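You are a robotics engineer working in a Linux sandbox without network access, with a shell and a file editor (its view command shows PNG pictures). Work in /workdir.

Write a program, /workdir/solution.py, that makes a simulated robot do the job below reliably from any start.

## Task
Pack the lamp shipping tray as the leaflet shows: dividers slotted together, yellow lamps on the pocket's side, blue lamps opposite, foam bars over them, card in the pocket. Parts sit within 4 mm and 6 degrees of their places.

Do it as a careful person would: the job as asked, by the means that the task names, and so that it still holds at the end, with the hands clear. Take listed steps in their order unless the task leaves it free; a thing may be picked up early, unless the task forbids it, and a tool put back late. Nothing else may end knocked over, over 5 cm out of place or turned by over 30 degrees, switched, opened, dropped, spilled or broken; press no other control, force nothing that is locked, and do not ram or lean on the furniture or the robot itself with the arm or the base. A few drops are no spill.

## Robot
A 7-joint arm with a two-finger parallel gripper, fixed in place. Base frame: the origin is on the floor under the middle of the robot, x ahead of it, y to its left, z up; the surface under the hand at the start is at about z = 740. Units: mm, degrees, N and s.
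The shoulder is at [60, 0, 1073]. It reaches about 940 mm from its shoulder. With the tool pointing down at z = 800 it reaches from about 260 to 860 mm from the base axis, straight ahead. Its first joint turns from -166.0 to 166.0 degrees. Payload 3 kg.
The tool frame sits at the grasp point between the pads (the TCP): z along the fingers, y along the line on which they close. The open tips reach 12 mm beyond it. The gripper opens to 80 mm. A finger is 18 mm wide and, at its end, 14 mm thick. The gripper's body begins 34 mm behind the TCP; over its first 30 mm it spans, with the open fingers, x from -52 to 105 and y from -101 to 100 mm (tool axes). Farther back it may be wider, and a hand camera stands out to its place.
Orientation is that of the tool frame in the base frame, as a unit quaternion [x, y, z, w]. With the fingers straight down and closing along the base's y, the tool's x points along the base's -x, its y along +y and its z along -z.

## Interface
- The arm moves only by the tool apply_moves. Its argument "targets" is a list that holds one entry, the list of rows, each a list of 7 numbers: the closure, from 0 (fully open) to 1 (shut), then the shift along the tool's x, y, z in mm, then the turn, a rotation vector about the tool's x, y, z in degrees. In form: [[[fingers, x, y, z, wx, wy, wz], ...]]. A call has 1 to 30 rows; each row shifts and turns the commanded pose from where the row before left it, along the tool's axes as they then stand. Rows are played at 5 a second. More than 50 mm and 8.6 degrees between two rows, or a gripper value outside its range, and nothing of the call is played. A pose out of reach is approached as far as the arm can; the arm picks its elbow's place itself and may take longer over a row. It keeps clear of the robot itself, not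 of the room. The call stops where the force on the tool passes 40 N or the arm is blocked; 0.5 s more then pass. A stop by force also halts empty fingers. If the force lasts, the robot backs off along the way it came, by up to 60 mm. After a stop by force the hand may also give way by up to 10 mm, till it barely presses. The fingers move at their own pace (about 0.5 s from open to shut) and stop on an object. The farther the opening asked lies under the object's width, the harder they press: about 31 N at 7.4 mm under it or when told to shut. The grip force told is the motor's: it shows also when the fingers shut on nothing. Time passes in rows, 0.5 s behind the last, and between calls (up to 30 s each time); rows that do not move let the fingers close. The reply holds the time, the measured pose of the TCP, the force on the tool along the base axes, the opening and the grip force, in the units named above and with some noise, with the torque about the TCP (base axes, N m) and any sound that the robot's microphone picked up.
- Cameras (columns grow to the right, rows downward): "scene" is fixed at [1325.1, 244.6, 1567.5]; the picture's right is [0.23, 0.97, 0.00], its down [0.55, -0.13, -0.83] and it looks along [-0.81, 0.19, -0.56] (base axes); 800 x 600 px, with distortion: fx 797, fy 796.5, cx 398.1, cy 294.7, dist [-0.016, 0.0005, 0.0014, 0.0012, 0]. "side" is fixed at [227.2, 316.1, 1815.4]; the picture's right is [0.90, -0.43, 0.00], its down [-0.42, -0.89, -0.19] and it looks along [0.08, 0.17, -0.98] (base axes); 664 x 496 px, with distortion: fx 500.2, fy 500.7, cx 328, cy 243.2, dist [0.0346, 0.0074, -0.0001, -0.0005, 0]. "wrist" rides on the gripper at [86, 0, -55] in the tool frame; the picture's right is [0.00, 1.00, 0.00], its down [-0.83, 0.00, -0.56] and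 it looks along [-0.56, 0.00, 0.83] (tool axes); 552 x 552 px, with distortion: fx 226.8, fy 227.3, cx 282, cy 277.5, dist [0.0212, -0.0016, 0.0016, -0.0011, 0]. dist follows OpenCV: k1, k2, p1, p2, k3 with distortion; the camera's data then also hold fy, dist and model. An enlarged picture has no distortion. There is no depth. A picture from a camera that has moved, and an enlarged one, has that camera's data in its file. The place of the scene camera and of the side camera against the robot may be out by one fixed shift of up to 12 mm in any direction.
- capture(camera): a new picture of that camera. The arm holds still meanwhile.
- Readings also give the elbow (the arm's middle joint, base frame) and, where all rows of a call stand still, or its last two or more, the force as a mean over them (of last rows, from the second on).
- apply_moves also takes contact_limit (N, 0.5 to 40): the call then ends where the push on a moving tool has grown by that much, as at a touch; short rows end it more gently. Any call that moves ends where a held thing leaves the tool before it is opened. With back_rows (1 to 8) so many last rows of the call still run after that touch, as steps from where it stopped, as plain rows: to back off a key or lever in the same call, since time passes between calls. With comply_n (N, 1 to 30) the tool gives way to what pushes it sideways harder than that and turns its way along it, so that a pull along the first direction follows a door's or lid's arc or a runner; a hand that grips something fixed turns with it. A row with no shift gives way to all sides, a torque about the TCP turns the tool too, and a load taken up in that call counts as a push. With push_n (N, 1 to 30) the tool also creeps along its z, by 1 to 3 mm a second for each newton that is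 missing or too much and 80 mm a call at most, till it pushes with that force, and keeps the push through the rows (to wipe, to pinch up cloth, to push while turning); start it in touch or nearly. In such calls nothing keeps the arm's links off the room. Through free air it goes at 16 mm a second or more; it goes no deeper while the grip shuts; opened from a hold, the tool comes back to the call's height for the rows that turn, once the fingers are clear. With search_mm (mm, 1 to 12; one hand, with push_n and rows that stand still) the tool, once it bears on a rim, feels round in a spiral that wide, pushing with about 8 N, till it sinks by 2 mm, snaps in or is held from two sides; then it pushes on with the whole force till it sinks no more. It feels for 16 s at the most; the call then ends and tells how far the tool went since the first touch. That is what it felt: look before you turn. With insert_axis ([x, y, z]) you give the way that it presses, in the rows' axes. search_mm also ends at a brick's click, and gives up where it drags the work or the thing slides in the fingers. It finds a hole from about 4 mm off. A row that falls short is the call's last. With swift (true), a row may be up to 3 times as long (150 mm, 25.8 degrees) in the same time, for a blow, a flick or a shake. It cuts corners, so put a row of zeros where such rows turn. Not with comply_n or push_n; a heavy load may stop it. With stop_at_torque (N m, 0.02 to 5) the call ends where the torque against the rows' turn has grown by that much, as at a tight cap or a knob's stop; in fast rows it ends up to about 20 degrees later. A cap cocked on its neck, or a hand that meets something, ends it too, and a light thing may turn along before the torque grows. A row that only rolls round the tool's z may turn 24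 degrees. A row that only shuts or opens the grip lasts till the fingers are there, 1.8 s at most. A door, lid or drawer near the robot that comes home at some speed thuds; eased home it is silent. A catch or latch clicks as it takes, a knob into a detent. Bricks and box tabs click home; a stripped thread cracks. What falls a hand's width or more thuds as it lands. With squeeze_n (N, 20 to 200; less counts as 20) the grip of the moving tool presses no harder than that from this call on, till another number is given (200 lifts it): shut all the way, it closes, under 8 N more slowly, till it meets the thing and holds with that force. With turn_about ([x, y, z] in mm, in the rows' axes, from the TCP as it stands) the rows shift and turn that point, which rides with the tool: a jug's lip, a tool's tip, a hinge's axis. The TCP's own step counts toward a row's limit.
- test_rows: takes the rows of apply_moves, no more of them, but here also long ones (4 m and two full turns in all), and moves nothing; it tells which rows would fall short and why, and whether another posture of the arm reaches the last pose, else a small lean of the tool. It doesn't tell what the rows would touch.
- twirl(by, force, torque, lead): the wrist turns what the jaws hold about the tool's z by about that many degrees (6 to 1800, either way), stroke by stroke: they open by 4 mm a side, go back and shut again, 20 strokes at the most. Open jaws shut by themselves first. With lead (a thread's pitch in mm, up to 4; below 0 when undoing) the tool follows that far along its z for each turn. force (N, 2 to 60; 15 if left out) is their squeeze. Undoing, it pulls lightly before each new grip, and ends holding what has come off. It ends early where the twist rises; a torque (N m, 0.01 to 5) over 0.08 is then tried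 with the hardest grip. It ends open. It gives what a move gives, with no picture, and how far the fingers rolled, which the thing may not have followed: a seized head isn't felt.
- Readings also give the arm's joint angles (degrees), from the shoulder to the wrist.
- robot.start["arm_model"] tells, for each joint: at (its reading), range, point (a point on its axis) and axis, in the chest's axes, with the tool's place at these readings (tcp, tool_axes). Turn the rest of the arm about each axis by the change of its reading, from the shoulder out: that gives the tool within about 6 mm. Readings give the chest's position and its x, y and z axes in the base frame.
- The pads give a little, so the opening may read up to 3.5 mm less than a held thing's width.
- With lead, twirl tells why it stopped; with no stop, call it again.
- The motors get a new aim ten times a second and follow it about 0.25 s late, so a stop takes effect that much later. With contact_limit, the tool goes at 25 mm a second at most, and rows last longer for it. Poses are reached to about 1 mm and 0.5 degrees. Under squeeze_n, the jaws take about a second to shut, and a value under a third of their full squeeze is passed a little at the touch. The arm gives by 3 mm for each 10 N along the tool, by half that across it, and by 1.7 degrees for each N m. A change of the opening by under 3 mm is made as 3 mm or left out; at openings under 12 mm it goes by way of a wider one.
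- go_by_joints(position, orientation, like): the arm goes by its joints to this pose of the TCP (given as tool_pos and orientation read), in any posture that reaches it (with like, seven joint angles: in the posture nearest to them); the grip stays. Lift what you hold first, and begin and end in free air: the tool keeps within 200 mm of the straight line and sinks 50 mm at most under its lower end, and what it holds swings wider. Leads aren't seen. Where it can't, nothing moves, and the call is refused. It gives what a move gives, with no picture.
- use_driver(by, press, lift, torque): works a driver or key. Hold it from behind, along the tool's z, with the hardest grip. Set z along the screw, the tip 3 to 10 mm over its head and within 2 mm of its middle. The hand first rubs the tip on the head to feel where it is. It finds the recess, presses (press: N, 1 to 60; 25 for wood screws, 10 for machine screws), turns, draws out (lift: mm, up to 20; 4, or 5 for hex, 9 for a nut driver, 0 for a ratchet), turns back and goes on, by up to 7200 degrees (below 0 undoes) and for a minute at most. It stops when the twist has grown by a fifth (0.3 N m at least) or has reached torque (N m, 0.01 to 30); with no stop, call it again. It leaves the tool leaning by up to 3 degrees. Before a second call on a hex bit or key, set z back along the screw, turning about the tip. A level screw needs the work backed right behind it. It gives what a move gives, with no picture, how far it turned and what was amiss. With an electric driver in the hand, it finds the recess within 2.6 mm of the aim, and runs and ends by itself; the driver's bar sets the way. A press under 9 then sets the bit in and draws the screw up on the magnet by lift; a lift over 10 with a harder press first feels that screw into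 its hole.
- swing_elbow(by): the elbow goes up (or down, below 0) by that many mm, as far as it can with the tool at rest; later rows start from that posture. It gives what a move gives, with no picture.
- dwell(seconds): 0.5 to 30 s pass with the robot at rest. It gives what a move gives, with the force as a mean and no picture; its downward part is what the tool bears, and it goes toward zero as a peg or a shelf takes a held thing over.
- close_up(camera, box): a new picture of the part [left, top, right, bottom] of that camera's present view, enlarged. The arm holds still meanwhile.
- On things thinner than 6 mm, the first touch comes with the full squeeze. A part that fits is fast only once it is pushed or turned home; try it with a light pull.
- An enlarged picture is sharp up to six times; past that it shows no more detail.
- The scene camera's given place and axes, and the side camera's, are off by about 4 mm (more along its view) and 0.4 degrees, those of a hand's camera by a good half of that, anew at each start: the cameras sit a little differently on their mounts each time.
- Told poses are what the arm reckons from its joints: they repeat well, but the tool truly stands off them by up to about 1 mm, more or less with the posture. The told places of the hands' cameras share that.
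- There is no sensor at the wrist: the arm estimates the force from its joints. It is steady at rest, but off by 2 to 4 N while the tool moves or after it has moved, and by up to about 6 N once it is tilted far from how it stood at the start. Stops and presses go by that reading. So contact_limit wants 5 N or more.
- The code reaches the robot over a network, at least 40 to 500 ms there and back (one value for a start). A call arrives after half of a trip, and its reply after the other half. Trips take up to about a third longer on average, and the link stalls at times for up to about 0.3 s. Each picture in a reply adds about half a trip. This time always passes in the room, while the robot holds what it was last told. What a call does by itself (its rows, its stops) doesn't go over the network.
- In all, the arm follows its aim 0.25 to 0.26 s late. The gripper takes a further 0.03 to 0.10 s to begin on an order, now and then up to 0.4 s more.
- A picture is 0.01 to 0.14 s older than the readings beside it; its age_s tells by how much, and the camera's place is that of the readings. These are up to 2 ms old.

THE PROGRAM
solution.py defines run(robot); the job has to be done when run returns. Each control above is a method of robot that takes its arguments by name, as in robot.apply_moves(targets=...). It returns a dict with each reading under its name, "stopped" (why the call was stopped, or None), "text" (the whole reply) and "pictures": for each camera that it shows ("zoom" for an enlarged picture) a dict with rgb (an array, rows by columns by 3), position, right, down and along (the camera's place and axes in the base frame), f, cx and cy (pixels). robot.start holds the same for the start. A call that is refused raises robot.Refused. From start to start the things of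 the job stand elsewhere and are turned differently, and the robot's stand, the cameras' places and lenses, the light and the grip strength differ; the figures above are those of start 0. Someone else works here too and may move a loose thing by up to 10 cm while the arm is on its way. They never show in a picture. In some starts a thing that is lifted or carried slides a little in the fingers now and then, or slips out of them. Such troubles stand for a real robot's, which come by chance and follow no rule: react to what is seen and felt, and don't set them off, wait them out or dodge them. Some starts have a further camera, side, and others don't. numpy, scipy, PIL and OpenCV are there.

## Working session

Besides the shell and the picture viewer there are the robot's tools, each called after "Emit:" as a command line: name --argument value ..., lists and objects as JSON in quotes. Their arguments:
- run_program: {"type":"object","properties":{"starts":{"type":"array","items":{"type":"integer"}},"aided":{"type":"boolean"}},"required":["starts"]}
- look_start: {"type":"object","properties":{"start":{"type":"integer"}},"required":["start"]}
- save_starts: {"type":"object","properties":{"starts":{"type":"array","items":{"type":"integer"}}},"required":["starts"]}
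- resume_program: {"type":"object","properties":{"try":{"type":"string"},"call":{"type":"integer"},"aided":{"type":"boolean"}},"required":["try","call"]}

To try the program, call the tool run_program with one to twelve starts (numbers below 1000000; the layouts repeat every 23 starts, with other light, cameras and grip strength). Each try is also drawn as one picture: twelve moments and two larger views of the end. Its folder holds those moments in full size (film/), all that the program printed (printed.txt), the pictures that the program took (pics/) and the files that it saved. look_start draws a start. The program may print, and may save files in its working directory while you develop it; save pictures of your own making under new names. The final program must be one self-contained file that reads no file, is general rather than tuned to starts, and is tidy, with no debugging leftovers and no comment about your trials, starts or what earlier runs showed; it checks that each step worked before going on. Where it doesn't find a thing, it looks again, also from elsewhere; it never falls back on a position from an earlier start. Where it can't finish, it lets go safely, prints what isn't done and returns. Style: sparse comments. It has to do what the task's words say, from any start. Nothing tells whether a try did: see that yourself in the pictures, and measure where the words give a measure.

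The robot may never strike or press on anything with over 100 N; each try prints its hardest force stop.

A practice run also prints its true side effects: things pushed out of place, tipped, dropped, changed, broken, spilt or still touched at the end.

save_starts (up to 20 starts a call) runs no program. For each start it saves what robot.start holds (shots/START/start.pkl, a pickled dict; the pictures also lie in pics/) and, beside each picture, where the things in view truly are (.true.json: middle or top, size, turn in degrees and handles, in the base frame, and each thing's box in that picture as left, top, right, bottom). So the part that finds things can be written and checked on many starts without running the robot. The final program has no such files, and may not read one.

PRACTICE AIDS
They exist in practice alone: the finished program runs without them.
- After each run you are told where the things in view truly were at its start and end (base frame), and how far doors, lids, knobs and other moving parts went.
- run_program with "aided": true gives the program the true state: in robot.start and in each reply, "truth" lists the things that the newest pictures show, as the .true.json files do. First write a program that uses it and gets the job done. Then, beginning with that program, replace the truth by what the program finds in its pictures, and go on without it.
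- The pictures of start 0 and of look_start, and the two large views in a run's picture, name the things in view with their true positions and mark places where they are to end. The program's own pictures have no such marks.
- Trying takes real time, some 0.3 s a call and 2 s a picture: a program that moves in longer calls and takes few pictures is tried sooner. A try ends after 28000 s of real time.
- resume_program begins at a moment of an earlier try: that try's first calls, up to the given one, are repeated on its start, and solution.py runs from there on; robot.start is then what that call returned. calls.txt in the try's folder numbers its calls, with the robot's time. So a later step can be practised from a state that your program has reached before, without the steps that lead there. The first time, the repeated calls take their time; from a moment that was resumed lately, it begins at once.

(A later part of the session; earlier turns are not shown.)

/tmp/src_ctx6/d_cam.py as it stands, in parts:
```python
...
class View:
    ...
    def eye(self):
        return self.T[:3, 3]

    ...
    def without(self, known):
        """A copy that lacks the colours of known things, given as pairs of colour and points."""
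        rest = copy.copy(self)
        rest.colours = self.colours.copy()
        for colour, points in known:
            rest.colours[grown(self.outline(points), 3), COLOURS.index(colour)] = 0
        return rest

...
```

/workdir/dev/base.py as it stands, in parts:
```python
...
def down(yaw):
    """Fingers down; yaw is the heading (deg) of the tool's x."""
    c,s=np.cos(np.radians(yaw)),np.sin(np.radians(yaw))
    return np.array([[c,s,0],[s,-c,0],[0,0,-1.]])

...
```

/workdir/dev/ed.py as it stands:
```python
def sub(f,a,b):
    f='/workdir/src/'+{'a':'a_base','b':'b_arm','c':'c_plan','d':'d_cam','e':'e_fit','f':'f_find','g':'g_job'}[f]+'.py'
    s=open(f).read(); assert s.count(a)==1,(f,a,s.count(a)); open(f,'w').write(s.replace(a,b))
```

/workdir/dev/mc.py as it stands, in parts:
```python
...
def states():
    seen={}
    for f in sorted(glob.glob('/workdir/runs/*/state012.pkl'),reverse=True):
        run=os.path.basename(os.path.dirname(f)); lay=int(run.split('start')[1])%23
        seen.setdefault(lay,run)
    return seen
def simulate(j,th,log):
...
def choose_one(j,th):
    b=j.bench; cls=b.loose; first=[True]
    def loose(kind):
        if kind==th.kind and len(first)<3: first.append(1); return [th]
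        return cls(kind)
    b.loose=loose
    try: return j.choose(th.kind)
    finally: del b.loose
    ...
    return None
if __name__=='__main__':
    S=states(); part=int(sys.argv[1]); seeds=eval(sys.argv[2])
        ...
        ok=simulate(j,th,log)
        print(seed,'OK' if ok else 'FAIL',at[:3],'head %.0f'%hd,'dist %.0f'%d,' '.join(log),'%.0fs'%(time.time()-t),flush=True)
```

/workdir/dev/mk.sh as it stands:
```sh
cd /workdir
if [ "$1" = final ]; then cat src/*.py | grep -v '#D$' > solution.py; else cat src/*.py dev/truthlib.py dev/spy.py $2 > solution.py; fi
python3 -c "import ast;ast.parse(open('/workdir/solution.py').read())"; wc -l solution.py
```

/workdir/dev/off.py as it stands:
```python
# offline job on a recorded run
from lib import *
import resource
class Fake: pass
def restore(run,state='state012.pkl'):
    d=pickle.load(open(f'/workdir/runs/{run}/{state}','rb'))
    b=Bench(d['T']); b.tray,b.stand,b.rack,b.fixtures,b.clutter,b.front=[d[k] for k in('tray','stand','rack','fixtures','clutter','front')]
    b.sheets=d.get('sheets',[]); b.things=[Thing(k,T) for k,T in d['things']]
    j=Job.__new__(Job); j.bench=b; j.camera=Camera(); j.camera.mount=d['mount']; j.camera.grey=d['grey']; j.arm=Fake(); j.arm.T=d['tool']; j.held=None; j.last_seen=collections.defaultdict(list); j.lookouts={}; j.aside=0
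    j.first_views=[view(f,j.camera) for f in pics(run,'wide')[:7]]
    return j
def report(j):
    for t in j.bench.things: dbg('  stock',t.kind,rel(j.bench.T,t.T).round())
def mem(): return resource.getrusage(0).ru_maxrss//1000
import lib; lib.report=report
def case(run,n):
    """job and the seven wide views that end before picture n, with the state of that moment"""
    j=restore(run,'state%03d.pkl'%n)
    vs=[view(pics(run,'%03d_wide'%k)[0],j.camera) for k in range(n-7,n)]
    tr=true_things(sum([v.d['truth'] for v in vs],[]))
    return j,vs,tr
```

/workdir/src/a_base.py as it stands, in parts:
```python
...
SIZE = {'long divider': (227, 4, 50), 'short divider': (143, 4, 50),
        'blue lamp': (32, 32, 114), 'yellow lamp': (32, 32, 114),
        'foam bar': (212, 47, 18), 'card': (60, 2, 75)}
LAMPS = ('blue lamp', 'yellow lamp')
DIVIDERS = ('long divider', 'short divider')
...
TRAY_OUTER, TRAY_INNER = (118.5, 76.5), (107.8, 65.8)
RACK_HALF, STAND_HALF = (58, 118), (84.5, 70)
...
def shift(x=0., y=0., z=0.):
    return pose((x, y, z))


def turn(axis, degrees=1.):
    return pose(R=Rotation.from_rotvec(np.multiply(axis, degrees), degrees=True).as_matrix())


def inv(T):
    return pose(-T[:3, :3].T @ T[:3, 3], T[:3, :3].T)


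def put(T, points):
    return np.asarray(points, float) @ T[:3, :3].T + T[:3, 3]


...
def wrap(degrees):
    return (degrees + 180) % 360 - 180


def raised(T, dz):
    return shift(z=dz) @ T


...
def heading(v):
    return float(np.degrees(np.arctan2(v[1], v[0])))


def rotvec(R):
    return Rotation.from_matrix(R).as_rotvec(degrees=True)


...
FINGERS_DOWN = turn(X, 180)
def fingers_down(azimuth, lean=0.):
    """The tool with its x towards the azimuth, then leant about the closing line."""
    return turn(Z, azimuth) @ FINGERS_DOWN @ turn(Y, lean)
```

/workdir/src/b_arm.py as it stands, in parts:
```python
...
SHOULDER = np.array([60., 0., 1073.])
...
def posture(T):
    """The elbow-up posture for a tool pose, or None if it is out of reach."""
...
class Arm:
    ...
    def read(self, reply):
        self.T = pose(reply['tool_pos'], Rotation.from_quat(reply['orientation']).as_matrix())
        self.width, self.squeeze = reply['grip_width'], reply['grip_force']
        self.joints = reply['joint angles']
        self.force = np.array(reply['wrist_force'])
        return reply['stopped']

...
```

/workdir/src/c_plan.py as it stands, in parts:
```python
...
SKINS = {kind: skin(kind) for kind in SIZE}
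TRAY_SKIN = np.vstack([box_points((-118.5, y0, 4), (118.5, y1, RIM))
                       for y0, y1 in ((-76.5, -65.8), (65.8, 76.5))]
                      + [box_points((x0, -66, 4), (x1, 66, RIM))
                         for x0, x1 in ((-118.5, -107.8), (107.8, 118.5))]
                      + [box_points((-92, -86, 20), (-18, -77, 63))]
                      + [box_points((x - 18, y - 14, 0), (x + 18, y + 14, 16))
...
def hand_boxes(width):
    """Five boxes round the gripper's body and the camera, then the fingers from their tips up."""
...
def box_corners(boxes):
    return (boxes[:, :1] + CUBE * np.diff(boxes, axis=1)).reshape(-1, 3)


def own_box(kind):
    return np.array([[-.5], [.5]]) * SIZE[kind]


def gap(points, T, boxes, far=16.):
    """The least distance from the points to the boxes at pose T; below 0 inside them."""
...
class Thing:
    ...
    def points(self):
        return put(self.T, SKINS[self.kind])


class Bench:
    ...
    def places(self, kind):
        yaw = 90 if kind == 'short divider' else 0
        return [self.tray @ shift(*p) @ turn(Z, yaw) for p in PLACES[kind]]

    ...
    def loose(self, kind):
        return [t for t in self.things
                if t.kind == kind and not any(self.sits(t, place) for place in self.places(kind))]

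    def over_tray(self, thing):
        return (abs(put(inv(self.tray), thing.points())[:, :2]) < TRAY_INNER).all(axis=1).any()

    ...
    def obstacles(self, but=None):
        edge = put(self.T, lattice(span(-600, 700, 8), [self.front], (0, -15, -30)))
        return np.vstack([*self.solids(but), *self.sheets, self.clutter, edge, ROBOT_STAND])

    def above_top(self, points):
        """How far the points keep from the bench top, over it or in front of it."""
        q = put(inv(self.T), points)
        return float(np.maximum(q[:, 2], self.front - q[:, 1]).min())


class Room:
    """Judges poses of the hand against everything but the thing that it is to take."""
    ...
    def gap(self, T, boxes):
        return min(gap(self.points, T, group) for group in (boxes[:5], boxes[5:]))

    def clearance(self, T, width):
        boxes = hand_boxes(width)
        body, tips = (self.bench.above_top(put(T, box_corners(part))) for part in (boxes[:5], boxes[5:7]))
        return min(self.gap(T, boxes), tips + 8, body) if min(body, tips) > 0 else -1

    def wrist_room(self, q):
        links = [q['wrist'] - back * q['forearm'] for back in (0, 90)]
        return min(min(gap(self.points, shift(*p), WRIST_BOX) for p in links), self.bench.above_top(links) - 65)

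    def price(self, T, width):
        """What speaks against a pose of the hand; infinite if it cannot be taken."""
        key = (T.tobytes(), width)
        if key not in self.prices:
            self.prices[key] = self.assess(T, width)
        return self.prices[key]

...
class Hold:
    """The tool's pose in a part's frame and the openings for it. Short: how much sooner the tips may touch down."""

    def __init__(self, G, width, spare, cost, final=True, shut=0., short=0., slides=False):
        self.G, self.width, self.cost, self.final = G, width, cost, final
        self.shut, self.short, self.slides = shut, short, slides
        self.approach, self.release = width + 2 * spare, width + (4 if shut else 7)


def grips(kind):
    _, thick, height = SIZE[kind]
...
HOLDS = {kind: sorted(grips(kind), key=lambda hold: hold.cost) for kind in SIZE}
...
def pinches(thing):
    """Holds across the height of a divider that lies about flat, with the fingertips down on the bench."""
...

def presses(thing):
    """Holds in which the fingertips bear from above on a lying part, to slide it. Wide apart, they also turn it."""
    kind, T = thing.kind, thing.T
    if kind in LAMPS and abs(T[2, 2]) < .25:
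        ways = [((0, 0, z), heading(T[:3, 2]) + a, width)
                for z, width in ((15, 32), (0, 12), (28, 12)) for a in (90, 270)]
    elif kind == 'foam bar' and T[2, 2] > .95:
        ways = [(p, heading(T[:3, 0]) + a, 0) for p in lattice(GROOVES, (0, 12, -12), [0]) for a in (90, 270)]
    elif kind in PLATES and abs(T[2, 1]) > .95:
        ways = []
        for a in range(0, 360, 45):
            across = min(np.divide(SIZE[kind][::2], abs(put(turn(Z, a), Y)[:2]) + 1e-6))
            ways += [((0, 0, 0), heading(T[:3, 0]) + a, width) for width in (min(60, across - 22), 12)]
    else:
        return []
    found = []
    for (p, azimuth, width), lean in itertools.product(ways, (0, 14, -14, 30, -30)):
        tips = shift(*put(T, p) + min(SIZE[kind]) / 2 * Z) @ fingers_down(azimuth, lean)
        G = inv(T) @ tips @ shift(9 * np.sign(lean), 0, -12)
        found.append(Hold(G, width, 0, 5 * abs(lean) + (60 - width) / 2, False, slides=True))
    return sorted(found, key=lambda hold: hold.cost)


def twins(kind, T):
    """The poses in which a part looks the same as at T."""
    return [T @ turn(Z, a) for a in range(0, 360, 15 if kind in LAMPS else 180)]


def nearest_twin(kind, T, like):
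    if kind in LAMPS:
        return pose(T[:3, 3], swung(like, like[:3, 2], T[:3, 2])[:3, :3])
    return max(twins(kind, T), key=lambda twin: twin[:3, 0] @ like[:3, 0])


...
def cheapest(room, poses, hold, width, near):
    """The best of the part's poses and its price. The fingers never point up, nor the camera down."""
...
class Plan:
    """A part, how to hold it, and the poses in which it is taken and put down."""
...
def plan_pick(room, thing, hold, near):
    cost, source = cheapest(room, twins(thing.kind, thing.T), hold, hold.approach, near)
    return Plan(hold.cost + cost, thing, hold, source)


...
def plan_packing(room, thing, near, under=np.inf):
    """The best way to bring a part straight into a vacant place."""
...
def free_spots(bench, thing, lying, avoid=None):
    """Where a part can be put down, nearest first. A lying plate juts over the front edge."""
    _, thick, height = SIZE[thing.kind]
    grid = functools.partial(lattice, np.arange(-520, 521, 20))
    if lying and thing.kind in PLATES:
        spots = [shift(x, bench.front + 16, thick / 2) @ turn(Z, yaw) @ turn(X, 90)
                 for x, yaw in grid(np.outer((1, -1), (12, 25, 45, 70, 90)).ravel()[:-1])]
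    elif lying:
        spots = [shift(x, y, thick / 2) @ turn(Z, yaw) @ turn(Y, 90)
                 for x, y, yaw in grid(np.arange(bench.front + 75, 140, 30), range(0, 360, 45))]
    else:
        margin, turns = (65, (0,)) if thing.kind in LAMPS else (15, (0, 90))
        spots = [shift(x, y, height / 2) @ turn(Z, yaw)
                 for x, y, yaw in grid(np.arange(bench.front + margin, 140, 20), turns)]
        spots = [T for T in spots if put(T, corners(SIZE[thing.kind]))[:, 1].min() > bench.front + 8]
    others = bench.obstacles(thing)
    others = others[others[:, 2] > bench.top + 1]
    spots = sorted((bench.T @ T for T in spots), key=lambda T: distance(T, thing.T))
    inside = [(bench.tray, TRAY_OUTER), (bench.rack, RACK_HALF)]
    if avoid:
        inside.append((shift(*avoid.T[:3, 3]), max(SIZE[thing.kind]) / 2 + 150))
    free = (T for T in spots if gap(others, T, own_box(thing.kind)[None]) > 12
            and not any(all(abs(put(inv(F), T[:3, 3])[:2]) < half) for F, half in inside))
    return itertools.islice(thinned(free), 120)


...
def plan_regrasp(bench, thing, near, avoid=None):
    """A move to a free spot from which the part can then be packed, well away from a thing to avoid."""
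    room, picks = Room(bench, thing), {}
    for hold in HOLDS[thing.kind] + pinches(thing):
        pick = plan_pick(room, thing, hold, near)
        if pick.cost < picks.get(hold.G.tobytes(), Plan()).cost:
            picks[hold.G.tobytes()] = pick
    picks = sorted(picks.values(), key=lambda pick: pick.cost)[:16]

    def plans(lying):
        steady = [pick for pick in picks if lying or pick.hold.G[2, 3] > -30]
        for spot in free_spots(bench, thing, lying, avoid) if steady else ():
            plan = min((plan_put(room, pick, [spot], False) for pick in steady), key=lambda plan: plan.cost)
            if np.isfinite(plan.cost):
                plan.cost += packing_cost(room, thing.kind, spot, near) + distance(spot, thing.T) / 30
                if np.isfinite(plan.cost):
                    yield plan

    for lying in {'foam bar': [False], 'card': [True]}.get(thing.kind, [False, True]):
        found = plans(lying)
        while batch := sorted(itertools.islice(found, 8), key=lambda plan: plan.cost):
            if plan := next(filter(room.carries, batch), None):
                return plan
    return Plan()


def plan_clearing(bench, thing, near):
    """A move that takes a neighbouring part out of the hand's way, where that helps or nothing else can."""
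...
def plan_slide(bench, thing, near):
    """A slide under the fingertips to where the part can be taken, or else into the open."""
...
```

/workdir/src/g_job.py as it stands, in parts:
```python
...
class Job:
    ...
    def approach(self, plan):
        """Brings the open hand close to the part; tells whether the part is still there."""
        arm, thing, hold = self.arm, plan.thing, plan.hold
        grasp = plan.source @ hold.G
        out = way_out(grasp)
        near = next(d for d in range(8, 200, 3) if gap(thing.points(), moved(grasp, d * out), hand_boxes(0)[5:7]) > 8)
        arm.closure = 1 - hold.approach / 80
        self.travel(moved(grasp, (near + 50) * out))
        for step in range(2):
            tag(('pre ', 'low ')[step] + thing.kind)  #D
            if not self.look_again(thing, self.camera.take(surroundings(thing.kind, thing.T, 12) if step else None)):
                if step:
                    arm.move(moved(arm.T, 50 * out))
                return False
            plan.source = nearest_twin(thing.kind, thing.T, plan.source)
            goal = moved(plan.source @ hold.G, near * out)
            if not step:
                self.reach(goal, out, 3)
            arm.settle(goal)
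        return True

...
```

```bash
cd /workdir/dev; cat > f2.py <<'E'
from off import *
j=restore('055_start209','state.pkl'); b=j.bench
th=b.loose('blue lamp')[0]; room=Room(b,th)
for lean in (110,120,125,130,135,140,145,150):
  for z in (-43,-48):
    for skew in (0,-15,-30):
      best=None
      for T in twins(th.kind,th.T):
        for s in (1,-1):
          G=shift(0,0,z)@turn(X,skew*s)@fingers_down(0,lean*s); tool=T@G
          if tool[2,2]>.15 or tool[2,0]<-.75: continue
          q=posture(tool); c=room.clearance(tool,24+12)
          if q and (best is None or c>best[0]): best=(round(c,1),round(q['stretch']),round(q['twist']),round(q['bend']),round(room.price(tool,36),1),tool[:3,2].round(2),round(tool[2,1],2))
      print(lean,z,skew,best)
E
time python3 f2.py
```

```text
110 -43 0 (-1, 710, 27, 22, inf, array([-0.  ,  0.58, -0.81]), np.float64(-0.5))
110 -43 -15 (-1, 709, 40, 21, inf, array([-0.06,  0.64, -0.77]), np.float64(-0.48))
110 -43 -30 (-1, 711, 106, 38, inf, array([-0.29,  0.9 , -0.32]), np.float64(-0.75))
110 -48 0 (-1, 706, 27, 20, inf, array([-0.  ,  0.58, -0.81]), np.float64(-0.5))
110 -48 -15 (-1, 713, 8, 29, inf, array([ 0.07,  0.46, -0.88]), np.float64(-0.25))
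110 -48 -30 (-1, 712, 19, 28, inf, array([-0.  ,  0.5 , -0.86]), np.float64(-0.22))
120 -43 0 (-1, 710, -17, 23, inf, array([ 0.27,  0.48, -0.84]), np.float64(-0.26))
120 -43 -15 (-1, 705, -1, 14, inf, array([ 0.18,  0.57, -0.8 ]), np.float64(-0.25))
120 -43 -30 (-1, 705, 26, 13, inf, array([ 0.07,  0.63, -0.77]), np.float64(-0.22))
120 -48 0 (-1, 707, -18, 21, inf, array([ 0.27,  0.48, -0.84]), np.float64(-0.26))
120 -48 -15 (7.2, 714, -21, 31, inf, array([ 0.31,  0.39, -0.87]), np.float64(0.0))
120 -48 -30 (1.2, 709, -9, 25, inf, array([ 0.2 ,  0.46, -0.87]), np.float64(0.0))
125 -43 0 (-1, 708, -32, 19, inf, array([ 0.34,  0.51, -0.79]), np.float64(-0.26))
125 -43 -15 (5.4, 712, -30, 26, inf, array([ 0.36,  0.45, -0.82]), np.float64(0.0))
125 -43 -30 (-1, 701, 0, 3, inf, array([ 0.11,  0.69, -0.72]), np.float64(-0.22))
125 -48 0 (-1, 705, -34, 18, inf, array([ 0.34,  0.51, -0.79]), np.float64(-0.26))
125 -48 -15 (9.0, 709, -32, 24, inf, array([ 0.36,  0.45, -0.82]), np.float64(0.0))
125 -48 -30 (0.1, 703, -13, 16, inf, array([ 0.23,  0.52, -0.82]), np.float64(0.0))
130 -43 0 (-1, 708, -47, 17, inf, array([ 0.4 ,  0.54, -0.74]), np.float64(-0.26))
130 -43 -15 (7.9, 709, -41, 20, inf, array([ 0.4 ,  0.5 , -0.77]), np.float64(0.0))
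130 -43 -30 (-1, 701, 1, -3, inf, array([ 0.15,  0.74, -0.66]), np.float64(-0.22))
130 -48 0 (9.0, 715, -47, 34, inf, array([ 0.52,  0.38, -0.77]), np.float64(0.0))
130 -48 -15 (9.0, 706, -43, 20, inf, array([ 0.4 ,  0.5 , -0.77]), np.float64(0.0))
130 -48 -30 (0.1, 699, 0, 8, inf, array([ 0.26,  0.59, -0.77]), np.float64(0.0))
135 -43 0 (8.2, 715, -55, 32, inf, array([ 0.57,  0.42, -0.71]), np.float64(0.0))
135 -43 -15 (8.2, 708, -54, 17, inf, array([ 0.44,  0.55, -0.71]), np.float64(0.0))
135 -43 -30 (-1, 702, 1, -9, inf, array([ 0.18,  0.78, -0.59]), np.float64(-0.22))
135 -48 0 (8.2, 712, -57, 31, inf, array([ 0.57,  0.42, -0.71]), np.float64(0.0))
135 -48 -15 (8.2, 706, -58, 17, inf, array([ 0.44,  0.55, -0.71]), np.float64(0.0))
135 -48 -30 (-0.4, 697, 0, 1, inf, array([ 0.29,  0.65, -0.71]), np.float64(0.0))
140 -43 0 (2.5, 714, -66, 31, inf, array([ 0.62,  0.45, -0.64]), np.float64(0.0))
140 -43 -15 (2.5, 709, -70, 16, inf, array([ 0.48,  0.6 , -0.64]), np.float64(0.0))
140 -43 -30 (-1, 706, -1, -14, inf, array([ 0.22,  0.82, -0.52]), np.float64(-0.22))
140 -48 0 (2.5, 711, -68, 31, inf, array([ 0.62,  0.45, -0.64]), np.float64(0.0))
140 -48 -15 (2.5, 707, -73, 16, inf, array([ 0.48,  0.6 , -0.64]), np.float64(0.0))
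140 -48 -30 (-1, 702, -1, -16, inf, array([ 0.22,  0.82, -0.52]), np.float64(-0.22))
145 -43 0 (-1, 713, -77, 32, inf, array([ 0.66,  0.48, -0.57]), np.float64(0.0))
145 -43 -15 (-1, 711, -86, 16, inf, array([ 0.51,  0.64, -0.57]), np.float64(0.0))
145 -43 -30 (-1, 704, 0, -10, inf, array([ 0.33,  0.75, -0.57]), np.float64(0.0))
145 -48 0 (-1, 711, -79, 32, inf, array([ 0.66,  0.48, -0.57]), np.float64(0.0))
145 -48 -15 (-1, 708, -88, 16, inf, array([ 0.51,  0.64, -0.57]), np.float64(0.0))
145 -48 -30 (-1, 700, 0, -12, inf, array([ 0.33,  0.75, -0.57]), np.float64(0.0))
150 -43 0 (-1, 713, -86, 33, inf, array([ 0.7 ,  0.51, -0.5 ]), np.float64(0.0))
150 -43 -15 (-1, 711, -99, 18, inf, array([ 0.54,  0.67, -0.5 ]), np.float64(0.0))
150 -43 -30 (-1, 708, 0, -15, inf, array([ 0.35,  0.79, -0.5 ]), np.float64(0.0))
150 -48 0 (-1, 710, -88, 34, inf, array([ 0.7 ,  0.51, -0.5 ]), np.float64(0.0))
150 -48 -15 (-1, 709, -103, 18, inf, array([ 0.54,  0.67, -0.5 ]), np.float64(0.0))
150 -48 -30 (-1, 705, 0, -17, inf, array([ 0.35,  0.79, -0.5 ]), np.float64(0.0))
real	0m1.478s
user	0m1.479s
sys	0m0.073s
```

```bash
cd /workdir/dev; cat > f2.py <<'E'
from off import *
j=restore('055_start209','state.pkl'); b=j.bench
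th=b.loose('blue lamp')[0]; room=Room(b,th)
for lean in (130,135,140):
  for z in (-43,-48):
    for skew in (0,-15):
      for T in twins(th.kind,th.T):
        for s in (1,-1):
          G=shift(0,0,z)@turn(X,skew*s)@fingers_down(0,lean*s); tool=T@G
          if tool[2,2]>.15 or tool[2,0]<-.75: continue
          q=posture(tool); c=room.clearance(tool,24+12)
          if q and c>1.5:
            r=posture(raised(tool,110))
            print(lean,z,skew,s,round(c,1),{k:np.round(v) for k,v in q.items() if k!='forearm'},'wristroom',round(room.wrist_room(q),1),r and {k:np.round(v) for k,v in r.items() if k not in('forearm','wrist')},tool[:3,0].round(2))
E
time python3 f2.py
```

```text
130 -43 -15 1 7.9 {'twist': np.float64(-41.0), 'bend': np.float64(20.0), 'roll': np.float64(-124.0), 'stretch': np.float64(709.0), 'wrist': array([264., 652., 883.])} wristroom -24.1 {'twist': np.float64(-39.0), 'bend': np.float64(22.0), 'roll': np.float64(-126.0), 'stretch': np.float64(687.0)} [0.48 0.6  0.64]
130 -48 0 1 9.0 {'twist': np.float64(-47.0), 'bend': np.float64(34.0), 'roll': np.float64(-106.0), 'stretch': np.float64(715.0), 'wrist': array([238., 670., 899.])} wristroom -9.7 {'twist': np.float64(-46.0), 'bend': np.float64(35.0), 'roll': np.float64(-108.0), 'stretch': np.float64(695.0)} [0.62 0.45 0.64]
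130 -48 -15 1 9.0 {'twist': np.float64(-43.0), 'bend': np.float64(20.0), 'roll': np.float64(-122.0), 'stretch': np.float64(706.0), 'wrist': array([263., 649., 885.])} wristroom -22.4 {'twist': np.float64(-39.0), 'bend': np.float64(21.0), 'roll': np.float64(-126.0), 'stretch': np.float64(683.0)} [0.48 0.6  0.64]
135 -43 0 1 8.2 {'twist': np.float64(-55.0), 'bend': np.float64(32.0), 'roll': np.float64(-100.0), 'stretch': np.float64(715.0), 'wrist': array([239., 668., 892.])} wristroom -15.4 {'twist': np.float64(-55.0), 'bend': np.float64(33.0), 'roll': np.float64(-100.0), 'stretch': np.float64(695.0)} [0.57 0.42 0.71]
135 -43 -15 1 8.2 {'twist': np.float64(-54.0), 'bend': np.float64(17.0), 'roll': np.float64(-112.0), 'stretch': np.float64(708.0), 'wrist': array([272., 647., 879.])} wristroom -20.8 {'twist': np.float64(-52.0), 'bend': np.float64(18.0), 'roll': np.float64(-114.0), 'stretch': np.float64(685.0)} [0.44 0.55 0.71]
135 -48 0 1 8.2 {'twist': np.float64(-57.0), 'bend': np.float64(31.0), 'roll': np.float64(-98.0), 'stretch': np.float64(712.0), 'wrist': array([237., 666., 894.])} wristroom -13.8 {'twist': np.float64(-55.0), 'bend': np.float64(32.0), 'roll': np.float64(-100.0), 'stretch': np.float64(691.0)} [0.57 0.42 0.71]
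135 -48 -15 1 8.2 {'twist': np.float64(-58.0), 'bend': np.float64(17.0), 'roll': np.float64(-108.0), 'stretch': np.float64(706.0), 'wrist': array([272., 646., 883.])} wristroom -17.9 {'twist': np.float64(-54.0), 'bend': np.float64(18.0), 'roll': np.float64(-112.0), 'stretch': np.float64(682.0)} [0.44 0.55 0.71]
140 -43 0 1 2.5 {'twist': np.float64(-66.0), 'bend': np.float64(31.0), 'roll': np.float64(-90.0), 'stretch': np.float64(714.0), 'wrist': array([239., 666., 889.])} wristroom -17.9 {'twist': np.float64(-64.0), 'bend': np.float64(32.0), 'roll': np.float64(-92.0), 'stretch': np.float64(692.0)} [0.52 0.38 0.77]
140 -43 -15 1 2.5 {'twist': np.float64(-70.0), 'bend': np.float64(16.0), 'roll': np.float64(-98.0), 'stretch': np.float64(709.0), 'wrist': array([278., 646., 880.])} wristroom -14.4 {'twist': np.float64(-68.0), 'bend': np.float64(17.0), 'roll': np.float64(-100.0), 'stretch': np.float64(686.0)} [0.4  0.5  0.77]
140 -48 0 1 2.5 {'twist': np.float64(-68.0), 'bend': np.float64(31.0), 'roll': np.float64(-88.0), 'stretch': np.float64(711.0), 'wrist': array([236., 664., 891.])} wristroom -15.6 {'twist': np.float64(-66.0), 'bend': np.float64(32.0), 'roll': np.float64(-90.0), 'stretch': np.float64(690.0)} [0.52 0.38 0.77]
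140 -48 -15 1 2.5 {'twist': np.float64(-73.0), 'bend': np.float64(16.0), 'roll': np.float64(-94.0), 'stretch': np.float64(707.0), 'wrist': array([277., 646., 884.])} wristroom -15.5 {'twist': np.float64(-69.0), 'bend': np.float64(17.0), 'roll': np.float64(-98.0), 'stretch': np.float64(683.0)} [0.4  0.5  0.77]
real	0m0.827s
user	0m0.903s
sys	0m0.080s
```

```bash
cd /workdir/dev; cat > mc2.py <<'E'
# Monte Carlo of far lamps that fall over
from mc import *
def make(run,rng):
    j=restore(run); b=j.bench
    for kind in DIVIDERS:
        for t,P in zip([t for t in b.things if t.kind==kind],b.places(kind)): t.T=P
    order=[]
    far=lambda t:np.linalg.norm((t.T[:3,3]-SHOULDER)[:2])
    for kind in LAMPS:
        ts=sorted([t for t in b.things if t.kind==kind],key=far); order+=list(zip(ts,b.places(kind)))
    ks=[k for k,(t,P) in enumerate(order) if far(t)>780]
    if not ks: return None
    k=rng.choice(ks)
    for t,P in order[:k]: t.T=P
    th=order[k][0]; src=put(inv(b.T),th.T[:3,3]); obst=b.obstacles(th); obst=obst[obst[:,2]>b.top+6]
    for _ in range(300):
        a=rng.uniform(0,360); p=src[:2]+55*put(turn(Z,a),X)[:2]+rng.normal(0,20,2)
        onrack=all(abs(put(inv(b.rack),put(b.T,(*p,0)))[:2])<np.array(RACK_HALF)-5)
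        T=b.T@shift(*p,50.5 if onrack else 16)@turn(Z,a)@turn(Y,90)
        if p[1]>b.front+20 and gap(obst,T,own_box(th.kind)[None]*.95)>0 and not all(abs(p)<np.add(TRAY_OUTER,10)) and not (p[1]>150 and abs(p[0]-20)<200):
            th.T=T; return j,th,src
if __name__=='__main__':
    S=states(); part=int(sys.argv[1]); seeds=eval(sys.argv[2])
    for seed in seeds[part::2]:
        rng=np.random.default_rng(seed); lay=seed%23; m=make(S[lay],rng)
        if not m: continue
        j,th,src=m; at=rel(j.bench.T,th.T).round(); r=th.T[:3,3]-SHOULDER; hd=wrap(heading(th.T[:3,2])-heading(r)); log=[]; t=time.time(); d=np.linalg.norm(r[:2])
        ok=simulate(j,th,log)
        print(seed,'OK' if ok else 'FAIL',at[:3],'off radial %.0f'%hd,'dist %.0f'%d,' '.join(log),'%.0fs'%(time.time()-t),flush=True)
E
export OMP_NUM_THREADS=1 OPENBLAS_NUM_THREADS=1
(timeout 560 python3 mc2.py 0 'range(92)' > /tmp/base0.txt 2>&1 & timeout 560 python3 mc2.py 1 'range(92)' > /tmp/base1.txt 2>&1; wait); cat /tmp/base0.txt /tmp/base1.txt | sort -n | awk '{print}' | grep -c OK; cat /tmp/base?.txt | sort -n | grep -v OK
```

```text
32
1 FAIL [-236.  238.   16.] off radial 77 dist 855 S188 S195 S229 S195 S229 S195 S229 S195 139s
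3 FAIL [-292.  180.   16.] off radial -29 dist 918  1s
4 FAIL [-233.  196.   16.] off radial 81 dist 897  1s
8 FAIL [-107.  118.   16.] off radial -97 dist 796 S137 31s
10 FAIL [-351.  128.   16.] off radial 70 dist 889  1s
11 FAIL [-309.   79.   16.] off radial -60 dist 859 C88 C44 C75 33s
14 FAIL [-229.  129.   16.] off radial 74 dist 831 S172 22s
17 FAIL [-225.  176.   16.] off radial -49 dist 874  1s
18 FAIL [-242.  106.   16.] off radial -123 dist 845  10s
20 FAIL [-257.  168.   16.] off radial 55 dist 907  1s
21 FAIL [-345.  200.   16.] off radial 111 dist 917 C53 11s
25 FAIL [-268.  194.   16.] off radial -59 dist 864  1s
26 FAIL [-277.  222.   16.] off radial -28 dist 951  1s
27 FAIL [-353.  182.   16.] off radial 2 dist 919 C64 C89 26s
30 FAIL [-203.  159.   16.] off radial 36 dist 915 C73 11s
33 FAIL [-337.   94.   16.] off radial 90 dist 852 S175 32s
38 FAIL [-347.  231.   16.] off radial 60 dist 888 C43 10s
40 FAIL [-32. 140.  16.] off radial -79 dist 802 S114 20s
42 FAIL [-63. 110.  16.] off radial -107 dist 792 C57 14s
43 FAIL [-340.   94.   16.] off radial 93 dist 874 C84 C47 44s
44 FAIL [-347.  135.   16.] off radial -15 dist 856  1s
49 FAIL [-123.  115.   16.] off radial -106 dist 801 C83 12s
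50 FAIL [-211.  252.   16.] off radial -16 dist 947  1s
54 FAIL [-379.  187.   16.] off radial 78 dist 915 C105 14s
55 FAIL [-207.  117.   16.] off radial -149 dist 815  19s
56 FAIL [-66. 140.  16.] off radial 100 dist 823 S127 22s
64 FAIL [-147.  145.   16.] off radial -88 dist 852 C88 C46 70s
66 FAIL [-276.  168.   16.] off radial 53 dist 913  1s
70 FAIL [-258.  291.   16.] off radial 29 dist 912 C48 15s
72 FAIL [-238.  105.   16.] off radial -110 dist 828 S126 35s
```

```bash
cd /workdir; cat dev/ed.py; cat dev/mkdrop.sh; cat dev/drop.py; grep -n '#D$' src/*.py | cut -c1-220
```

```text
def sub(f,a,b):
    f='/workdir/src/'+{'a':'a_base','b':'b_arm','c':'c_plan','d':'d_cam','e':'e_fit','f':'f_find','g':'g_job'}[f]+'.py'
    s=open(f).read(); assert s.count(a)==1,(f,a,s.count(a)); open(f,'w').write(s.replace(a,b))
cd /workdir; sed "s/__KINDS__/$1/; s/__ROWS__/$2/; s/__ONLY__/${3:-$1}/" dev/drop.py > /tmp/drop.py; sh dev/mk.sh dev /tmp/drop.py


# DEV: drops parts on purpose
DROP_KINDS = __KINDS__
DROP_ROWS = __ROWS__
ONLY = __ONLY__
_travel, _undone, _stock = Job.travel, Job.undone, Job.take_stock
DROPS = dict(n=0, rng=None, last=None)
TRIES_PER_PART = 9


def travel(self, goal, load=None):
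    if DROPS['rng'] is None:
        DROPS['rng'] = np.random.default_rng(int(self.robot.start['pictures']['scene']['rgb'].sum()))
    key = load and (load[0], len(self.bench.vacant(load[0])))
    if load and load[0] in DROP_KINDS and key != DROPS['last']:
        DROPS['last'] = key
        if len(DROP_ROWS) == 4:
            goal = goal.copy()
            goal[:3, 3] = put(self.bench.T, (DROPS['rng'].uniform(*DROP_ROWS[:2]), DROPS['rng'].uniform(*DROP_ROWS[2:]), 190))
            _travel(self, goal, load)
            poses, k = [goal, goal], 0
        else:
            poses = Room(self.bench).route(self.arm.T, goal, self.arm.width, load)
            k = min(int(DROPS['rng'].integers(*DROP_ROWS)), len(poses) - 2)
        poses = poses[:k + 2]
        steps = [inv(A) @ B for A, B in zip([self.arm.T] + poses, poses)]
        wide = 1 - (self.held.hold.width + 5) / 80
        rows = [[self.arm.closure if i < k else wide, *map(float, S[:3, 3]), *map(float, rotvec(S[:3, :3]))] for i, S in enumerate(steps)]
        self.arm.read(self.robot.apply_moves(targets=[rows[:30]]))
        self.arm.closure, self.held = wide, None
        DROPS['n'] += 1
        print('DROP', load[0], 'row', k, 'at', rel(self.bench.T, self.arm.T)[:3].round())
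        raise Trouble('dropped')
    _travel(self, goal, load)


def stock(self, views):
    for t in true_things(SPY.seen):
        if t.raw['tilt'] > 4:
            print('  TRUE', t.kind, rel(self.bench.T, t.T)[:4].round(), t.raw['tilt'])
    _stock(self, views)


Job.travel, Job.take_stock = travel, stock
Job.undone = lambda self: [k for k in _undone(self) if k in ONLY]
src/f_find.py:223:        dbg('      ', kind, rel(bench.T, f.T).round(), 'e%.2f c%.2f' % (f.edges, f.colour))  #D
src/g_job.py:48:            dbg('UNWIND', np.round(arm.joints))  #D
src/g_job.py:70:            tag('wide' if spots is LOOKOUTS else 'further')  #D
src/g_job.py:95:            dbg('leaflet', rel(self.bench.T, found.T).round(), 'e%.2f c%.2f' % (found.edges, found.colour))  #D
src/g_job.py:106:        dbg(kind, rel(self.bench.T, found.T).round(), 'e%.2f c%.2f' % (found.edges, found.colour))  #D
src/g_job.py:120:                tag('cal')  #D
src/g_job.py:123:        dbg('calibrated', len(views), rel(true_T(), T), self.camera.mount, misfit)  #D
src/g_job.py:204:            report(self)  #D
src/g_job.py:209:        report(self)  #D
src/g_job.py:223:        dbg('   look', 'e%.2f c%.2f' % (here.edges, here.colour), 'shift', rel(thing.T, stays.T)[:3], err(kind, stays.T))  #D
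src/g_job.py:227:                    dbg('   MOVED by', rel(thing.T, f.T), err(kind, f.T))  #D
src/g_job.py:267:            tag(('pre ', 'low ')[step] + thing.kind)  #D
src/g_job.py:284:            dbg('   held up', rel(goal, arm.T), rel(self.bench.T, arm.T), arm.force, SPY.last['moment'])  #D
src/g_job.py:306:        dbg('   gripped', arm.width, arm.squeeze, 'off', off, 'touched' * touched, np.round(arm.joints))  #D
src/g_job.py:323:            dbg('   in hand', err(kind, tool @ inv(G)))  #D
src/g_job.py:326:        tag('hand ' + kind)  #D
src/g_job.py:329:        dbg('   in hand e%.2f -> %.2f' % (before.edges, now.edges), rel(T, now.T), 'was', err(kind, T), 'now', err(kind, now.T))  #D
src/g_job.py:359:            dbg('   down', (x, y), 'aim', end, 'height %.1f' % height, arm.force, arm.width)  #D
src/g_job.py:381:        dbg('   pressed, left %.1f' % height, arm.force)  #D
src/g_job.py:389:        tag('post ' + kind)  #D
src/g_job.py:395:            dbg('   seated e%.2f c%.2f' % (seated.edges, seated.colour), rel(T, seated.T))  #D
src/g_job.py:398:        dbg('   rests e%.2f c%.2f' % (found.edges, found.colour), rel(T, found.T), err(kind, found.T), 'true', err(kind, T))  #D
src/g_job.py:411:        dbg('   slid', stuck, 'rise %.1f' % rise, arm.force, rel(self.bench.T, arm.T))  #D
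src/g_job.py:421:        dbg(kind, 'packs' if plan.final else 'STAGE' + ' SLIDE' * plan.hold.slides, 'cost %.0f' % plan.cost, 'G', plan.hold.G[:3, 3], rotvec((plan.hold.G @ FINGERS_DOWN)[:3, :3]).round(), 'from', rel(sel
src/g_job.py:476:                dbg(calls())  #D
src/g_job.py:484:    robot = spy(robot)  #D
src/g_job.py:489:    finish(job)  #D
```

```bash
cd /workdir; python3 - <<'E'
import sys; sys.path.insert(0,'/workdir/dev')
from ed import sub
sub('c','''    """The tool's pose in a part's frame and the openings for it. Short: how much sooner the tips may touch down."""

    def __init__(self, G, width, spare, cost, final=True, shut=0., short=0., slides=False):
        self.G, self.width, self.cost, self.final = G, width, cost, final
        self.shut, self.short, self.slides = shut, short, slides
''','''    """The tool's pose in a part's frame and the openings for it.

    Short: how much sooner the tips may touch down. Skew: how the part turns as the fingers close on it.
    """

    def __init__(self, G, width, spare, cost, final=True, shut=0., short=0., slides=False, skew=np.eye(4)):
        self.G, self.width, self.cost, self.final = G, width, cost, final
        self.shut, self.short, self.slides, self.skew = shut, short, slides, skew
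''')
sub('c','''def presses(thing):''','''def catches(thing):
    """Far-reaching holds on a lying lamp. The fingers may close askew, which turns it into line with them."""
    if thing.kind not in LAMPS or abs(thing.T[2, 2]) > .25:
        return []
    found = []
    for (z, width), lean, degrees in itertools.product(((-46, 24), (-12, 32), (15, 32), (40, 32)),
                                                       (45, 60, 80, 100, 120, 135), range(-45, 46, 15)):
        G, skew = raised(fingers_down(0, lean), z), shift(z=z) @ turn(X, degrees) @ shift(z=-z)
        for spare in (6, 12, 18, 24):
            if gap(SKINS[thing.kind], skew @ G, hand_boxes(width + 2 * spare)) > 4:
                found += [Hold(turn(Z, half) @ G, width, spare, 85 + abs(degrees), False,
                               skew=turn(Z, half) @ skew @ turn(Z, half)) for half in (0,)]
                break
    return found


def presses(thing):''')
sub('c','''    cost, source = cheapest(room, twins(thing.kind, thing.T), hold, hold.approach, near)
''','''    cost, source = cheapest(room, [T @ hold.skew for T in twins(thing.kind, thing.T)], hold, hold.approach, near)
''')
sub('c','''    for hold in HOLDS[thing.kind] + pinches(thing):''','''    for hold in HOLDS[thing.kind] + pinches(thing) + catches(thing):''')
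E
grep -n "def plan_clearing" -A14 src/c_plan.py; grep -n "avoid" src/c_plan.py
```

```text
446:def plan_clearing(bench, thing, near):
447-    """A move that takes a neighbouring part out of the hand's way, where that helps or nothing else can."""
448-    gaps = {other: gap(other.points(), thing.T, own_box(thing.kind)[None], 120)
449-            for kind in PLACES for other in bench.loose(kind) if other is not thing}
450-    neighbours = [other for other in sorted(gaps, key=gaps.get) if gaps[other] < 120]
451-    cleared = copy.copy(bench)
452-    cleared.things = [t for t in bench.things if t not in neighbours]
453-    if neighbours and (plan_packing(Room(cleared, thing), thing, near) or plan_regrasp(cleared, thing, near)
454-                       or not plan_slide(bench, thing, near)):
455-        return next(filter(None, (plan_regrasp(bench, other, near, thing) for other in neighbours)), Plan())
456-    return Plan()
457-
458-
459-def plan_slide(bench, thing, near):
460-    """A slide under the fingertips to where the part can be taken, or else into the open."""
388:def free_spots(bench, thing, lying, avoid=None):
407:    if avoid:
408:        inside.append((shift(*avoid.T[:3, 3]), max(SIZE[thing.kind]) / 2 + 150))
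420:def plan_regrasp(bench, thing, near, avoid=None):
421:    """A move to a free spot from which the part can then be packed, well away from a thing to avoid."""
431:        for spot in free_spots(bench, thing, lying, avoid) if steady else ():
```

```bash
cd /workdir; python3 - <<'E'
import sys,re; sys.path.insert(0,'/workdir/dev')
from ed import sub
s=open('src/c_plan.py').read()
a=s.index('def catches(thing):'); b=s.index('def presses(thing):')
s=s[:a]+'''def catches(thing):
    """Far-reaching holds on a lying lamp. The fingers may close askew, which turns it into line with them."""
    if thing.kind not in LAMPS or abs(thing.T[2, 2]) > .25:
        return []
    leans, found = np.outer((1, -1), (45, 60, 80, 100, 120, 135)).ravel(), []
    for z, lean, degrees in itertools.product((-46, -12, 15, 40), leans, range(-45, 46, 15)):
        G, skew = raised(fingers_down(0, lean), z), shift(z=z) @ turn(X, degrees) @ shift(z=-z)
        width = 32 if z > -30 else 24
        spares = (s for s in (6, 12, 18, 24) if gap(SKINS[thing.kind], skew @ G, hand_boxes(width + 2 * s)) > 4)
        if spare := next(spares, 0):
            found.append(Hold(G, width, spare, 85 + abs(degrees), False, skew=skew))
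    return found


'''+s[b:]
a=s.index('def plan_clearing('); b=s.index('def plan_slide(')
s=s[:a]+'''def plan_clearing(bench, thing, near):
    """A move that takes another part out of the hand's way, where that helps or nothing else can."""
    gaps = {other: gap(other.points(), thing.T, own_box(thing.kind)[None], 320)
            for kind in PLACES for other in bench.loose(kind) if other is not thing}

    def within(radius):
        return [other for other in sorted(gaps, key=gaps.get) if gaps[other] < radius]

    def clear(others, radius):
        zone = (shift(*thing.T[:3, 3]), max(SIZE[thing.kind]) / 2 + radius + 30)
        return next(filter(None, (plan_regrasp(bench, other, near, [zone]) for other in others)), Plan())

    for radius in (120, 320):
        others = within(radius)
        cleared = bench.without(others)
        if plan := others and (plan_packing(Room(cleared, thing), thing, near) or plan_regrasp(cleared, thing, near)):
            grasp, width = plan.source @ plan.hold.G, plan.hold.approach
            blocking = [other for other in others
                        if np.isinf(Room(bench.without(set(others) - {other}), thing).price(grasp, width))]
            return clear(blocking or others, radius)
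    return Plan() if plan_slide(bench, thing, near) else clear(within(120), 120)


'''+s[b:]
open('src/c_plan.py','w').write(s)
sub('c','def free_spots(bench, thing, lying, avoid=None):','def free_spots(bench, thing, lying, avoid=()):')
sub('c','''    inside = [(bench.tray, TRAY_OUTER), (bench.rack, RACK_HALF)]
    if avoid:
        inside.append((shift(*avoid.T[:3, 3]), max(SIZE[thing.kind]) / 2 + 150))
''','''    inside = [(bench.tray, TRAY_OUTER), (bench.rack, RACK_HALF), *avoid]
''')
sub('c','''def plan_regrasp(bench, thing, near, avoid=None):
    """A move to a free spot from which the part can then be packed, well away from a thing to avoid."""''','''def plan_regrasp(bench, thing, near, avoid=()):
    """A move to a free spot from which the part can then be packed. Zones to avoid: their frames and half sizes."""''')
sub('c','''    def over_tray(self, thing):''','''    def without(self, things):
        rest = copy.copy(self)
        rest.things = [t for t in self.things if t not in things]
        return rest

    def over_tray(self, thing):''')
sub('g','''            plan.source = nearest_twin(thing.kind, thing.T, plan.source)
''','''            plan.source = nearest_twin(thing.kind, thing.T, plan.source @ inv(hold.skew)) @ hold.skew
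''')
E
cd dev; cat > f3.py <<'E'
from mc import *
j=restore('055_start209','state.pkl'); b=j.bench
th=b.loose('blue lamp')[0]
for _ in range(4):
    t=time.time(); p=choose_one(j,th); print(p.thing.kind,p.final,p.cost,p.hold.G[:3,3],rotvec((p.hold.G@FINGERS_DOWN)[:3,:3]).round(),rotvec(p.hold.skew[:3,:3]).round(),p.hold.approach,rel(b.T,p.source).round(),rel(b.T,p.target).round(),'%.0fs'%(time.time()-t))
    if p.final: break
    p.thing.T=p.target
E
time python3 f3.py
```

```text
yellow lamp False 48.496019788648404 [ 0.  0. 32.] [-0.  0.  0.] [0. 0. 0.] 56 [-202.  -19.   65.  -90.    0.] [-420. -209.   57.  -60.    0.] 24s
blue lamp False 299.57805436462536 [  0.   0. -46.] [  -0. -135.   -0.] [0. 0. 0.] 48 [-280.  232.   16.   81.   90.] [ 160. -199.   16.   -0.   90.] 9s
blue lamp True 109.03443863596937 [ 0.  0. 38.] [-0. 42.  0.] [0. 0. 0.] 56 [ 160. -199.   16.  151.   90.] [81. 33. 63. -0.  0.] 0s
real	0m35.013s
user	0m33.924s
sys	0m0.268s
```

```bash
cd /workdir; python3 - <<'E'
import sys,re; sys.path.insert(0,'/workdir/dev')
from ed import sub
sub('c','''    cost, source = cheapest(room, [T @ hold.skew for T in twins(thing.kind, thing.T)], hold, hold.approach, near)
''','''    cost, source = cheapest(room, [T @ hold.skew for T in twins(thing.kind, thing.T)], hold, hold.approach, near)
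    if np.isfinite(cost) and hold.skew[2, 2] < 1 and gap(room.points, source, .9 * own_box(thing.kind)[None]) < 0:
        cost = np.inf
''')
E
cd dev; export OMP_NUM_THREADS=1 OPENBLAS_NUM_THREADS=1
F=$(cat /tmp/base?.txt | grep FAIL | cut -d' ' -f1 | sort -n | tr '\n' ','); echo $F
(timeout 1500 python3 mc2.py 0 "[$F]" > /tmp/new0.txt 2>&1 & timeout 1500 python3 mc2.py 1 "[$F]" > /tmp/new1.txt 2>&1; wait); cat /tmp/new?.txt | sort -n
```

```text
1,3,4,8,10,11,14,17,18,20,21,25,26,27,30,33,38,40,42,43,44,49,50,54,55,56,64,66,70,72,
1 FAIL [-236.  238.   16.] off radial 77 dist 855 S188 S195 S229 S195 S229 S195 S229 S195 197s
3 FAIL [-292.  180.   16.] off radial -29 dist 918  2s
4 FAIL [-233.  196.   16.] off radial 81 dist 897  3s
8 FAIL [-107.  118.   16.] off radial -97 dist 796 S137 79s
10 FAIL [-351.  128.   16.] off radial 70 dist 889  2s
11 FAIL [-309.   79.   16.] off radial -60 dist 859 C88 C44 C75 52s
14 FAIL [-229.  129.   16.] off radial 74 dist 831 S172 56s
17 FAIL [-225.  176.   16.] off radial -49 dist 874  4s
18 FAIL [-242.  106.   16.] off radial -123 dist 845  25s
20 FAIL [-257.  168.   16.] off radial 55 dist 907  4s
21 FAIL [-345.  200.   16.] off radial 111 dist 917 C53 19s
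25 FAIL [-268.  194.   16.] off radial -59 dist 864  5s
26 FAIL [-277.  222.   16.] off radial -28 dist 951  2s
27 FAIL [-353.  182.   16.] off radial 2 dist 919 C64 C89 36s
30 FAIL [-203.  159.   16.] off radial 36 dist 915 C73 19s
33 FAIL [-337.   94.   16.] off radial 90 dist 852 S175 66s
38 FAIL [-347.  231.   16.] off radial 60 dist 888 C43 20s
40 FAIL [-32. 140.  16.] off radial -79 dist 802 S114 48s
42 FAIL [-63. 110.  16.] off radial -107 dist 792 C57 23s
43 FAIL [-340.   94.   16.] off radial 93 dist 874 C84 C47 65s
44 FAIL [-347.  135.   16.] off radial -15 dist 856  4s
49 FAIL [-123.  115.   16.] off radial -106 dist 801 C83 20s
50 FAIL [-211.  252.   16.] off radial -16 dist 947  2s
54 FAIL [-379.  187.   16.] off radial 78 dist 915 C105 20s
55 FAIL [-207.  117.   16.] off radial -149 dist 815  39s
56 FAIL [-66. 140.  16.] off radial 100 dist 823 S127 51s
64 FAIL [-147.  145.   16.] off radial -88 dist 852 C88 C46 100s
66 FAIL [-276.  168.   16.] off radial 53 dist 913  3s
70 FAIL [-258.  291.   16.] off radial 29 dist 912 C48 22s
72 FAIL [-238.  105.   16.] off radial -110 dist 828 S126 73s
```

```bash
cd /workdir/dev; cat > f4.py <<'E'
from mc2 import *
S=states()
def why(room,T,w):
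    q=posture(T)
    if q is None: return 'reach'
    boxes=hand_boxes(w); body,tips=(room.bench.above_top(put(T,box_corners(p))) for p in (boxes[:5],boxes[5:7]))
    if min(body,tips)<=0 or body<1.5: return 'bench'
    b=room.bench
    for name,pts in [('rack',b.fixtures[2]),('tray',put(b.tray,TRAY_SKIN)),('sheet',np.vstack(b.sheets)),('clutter',b.clutter)]:
        if min(gap(pts,T,g) for g in (boxes[:5],boxes[5:]))<1.5: return name
    if room.clearance(T,w)<1.5: return 'things'
    if room.wrist_room(q)<1.5: return 'wrist'
    if posture(raised(T,110)) is None: return 'lift'
    return 'ok'
for seed in eval(sys.argv[1]):
    rng=np.random.default_rng(seed); j,th,src=make(S[seed%23],rng); b=j.bench; room=Room(b,th); c=collections.Counter()
    for h in catches(th):
        for T in twins(th.kind,th.T):
            tool=T@h.skew@h.G
            if tool[2,2]<.15 and tool[2,0]>-.75 and abs(tool[2,1])<.3: c[why(room,tool,h.approach)]+=1
    r=th.T[:3,3]-SHOULDER
    print(seed,rel(b.T,th.T)[:2].round(),'hd %.0f'%heading(put(inv(b.T)@th.T,Z)-put(inv(b.T)@th.T,0*Z)),'radial %.0f'%heading(b.T[:3,:3].T@r),'d %.0f'%np.linalg.norm(r[:2]),'rack',rel(b.T,b.rack)[[0,1,3]].round(),dict(c))
E
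python3 f4.py "[1,3,8,10,11,14,17,18,20,25,27,30,33,38,40,42,44,49,55,56,64,70,72]"
```

```text
1 [-236.  238.] hd -176 radial 108 d 855 rack [-235.  -50.    0.] {'reach': 488, 'bench': 17, 'sheet': 1}
3 [-292.  180.] hd 85 radial 114 d 918 rack [-235.  -50.    0.] {'reach': 492, 'bench': 12, 'rack': 2}
8 [-107.  118.] hd -5 radial 92 d 796 rack [-235.  -50.    0.] {'reach': 309, 'bench': 143, 'tray': 52, 'rack': 1, 'sheet': 1}
10 [-351.  128.] hd -175 radial 115 d 889 rack [-235.  -50.    0.] {'reach': 503, 'bench': 3}
11 [-309.   79.] hd 53 radial 113 d 859 rack [-235.  -50.    0.] {'reach': 469, 'bench': 33, 'rack': 4}
14 [-229.  129.] hd -177 radial 108 d 831 rack [-235.  -50.    0.] {'reach': 422, 'bench': 79, 'sheet': 1, 'rack': 3, 'tray': 1}
17 [-225.  176.] hd 58 radial 107 d 874 rack [-235.  -50.   -0.] {'reach': 472, 'bench': 29, 'rack': 5}
18 [-242.  106.] hd -11 radial 112 d 845 rack [-235.  -50.    0.] {'reach': 424, 'bench': 72, 'rack': 10}
20 [-257.  168.] hd 166 radial 111 d 907 rack [-235.  -50.    0.] {'reach': 505, 'bench': 1}
25 [-268.  194.] hd 58 radial 117 d 864 rack [-235.  -50.   -0.] {'reach': 477, 'bench': 25, 'wrist': 1, 'ok': 1, 'rack': 2}
27 [-353.  182.] hd 113 radial 111 d 919 rack [-235.  -50.   -0.] {'reach': 484, 'bench': 19, 'rack': 2, 'clutter': 1}
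30 [-203.  159.] hd 141 radial 104 d 915 rack [-235.  -50.    0.] {'reach': 497, 'bench': 8, 'rack': 1}
33 [-337.   94.] hd -155 radial 115 d 852 rack [-235.  -50.    0.] {'reach': 484, 'bench': 22}
38 [-347.  231.] hd 175 radial 114 d 888 rack [-235.  -50.    0.] {'reach': 497, 'bench': 8, 'sheet': 1}
40 [-32. 140.] hd 15 radial 94 d 802 rack [-235.  -50.   -0.] {'reach': 329, 'bench': 136, 'tray': 41}
42 [-63. 110.] hd -11 radial 96 d 792 rack [-235.  -50.    0.] {'reach': 297, 'bench': 153, 'tray': 56}
44 [-347.  135.] hd 93 radial 108 d 856 rack [-235.  -50.    0.] {'reach': 427, 'clutter': 8, 'bench': 58, 'rack': 12, 'ok': 1}
49 [-123.  115.] hd -2 radial 105 d 801 rack [-235.  -50.    0.] {'reach': 321, 'bench': 145, 'rack': 3, 'tray': 37}
55 [-207.  117.] hd -47 radial 103 d 815 rack [-235.  -50.    0.] {'reach': 325, 'bench': 138, 'ok': 2, 'rack': 35, 'clutter': 2, 'tray': 4}
56 [-66. 140.] hd -164 radial 96 d 823 rack [-235.  -50.    0.] {'reach': 384, 'bench': 112, 'tray': 9, 'rack': 1}
64 [-147.  145.] hd 17 radial 105 d 852 rack [-235.  -50.    0.] {'reach': 486, 'bench': 20}
70 [-258.  291.] hd 137 radial 108 d 912 rack [-235.  -50.    0.] {'reach': 487, 'bench': 17, 'sheet': 1, 'clutter': 1}
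72 [-238.  105.] hd 2 radial 113 d 828 rack [-235.  -50.    0.] {'reach': 404, 'bench': 94, 'rack': 8}
```

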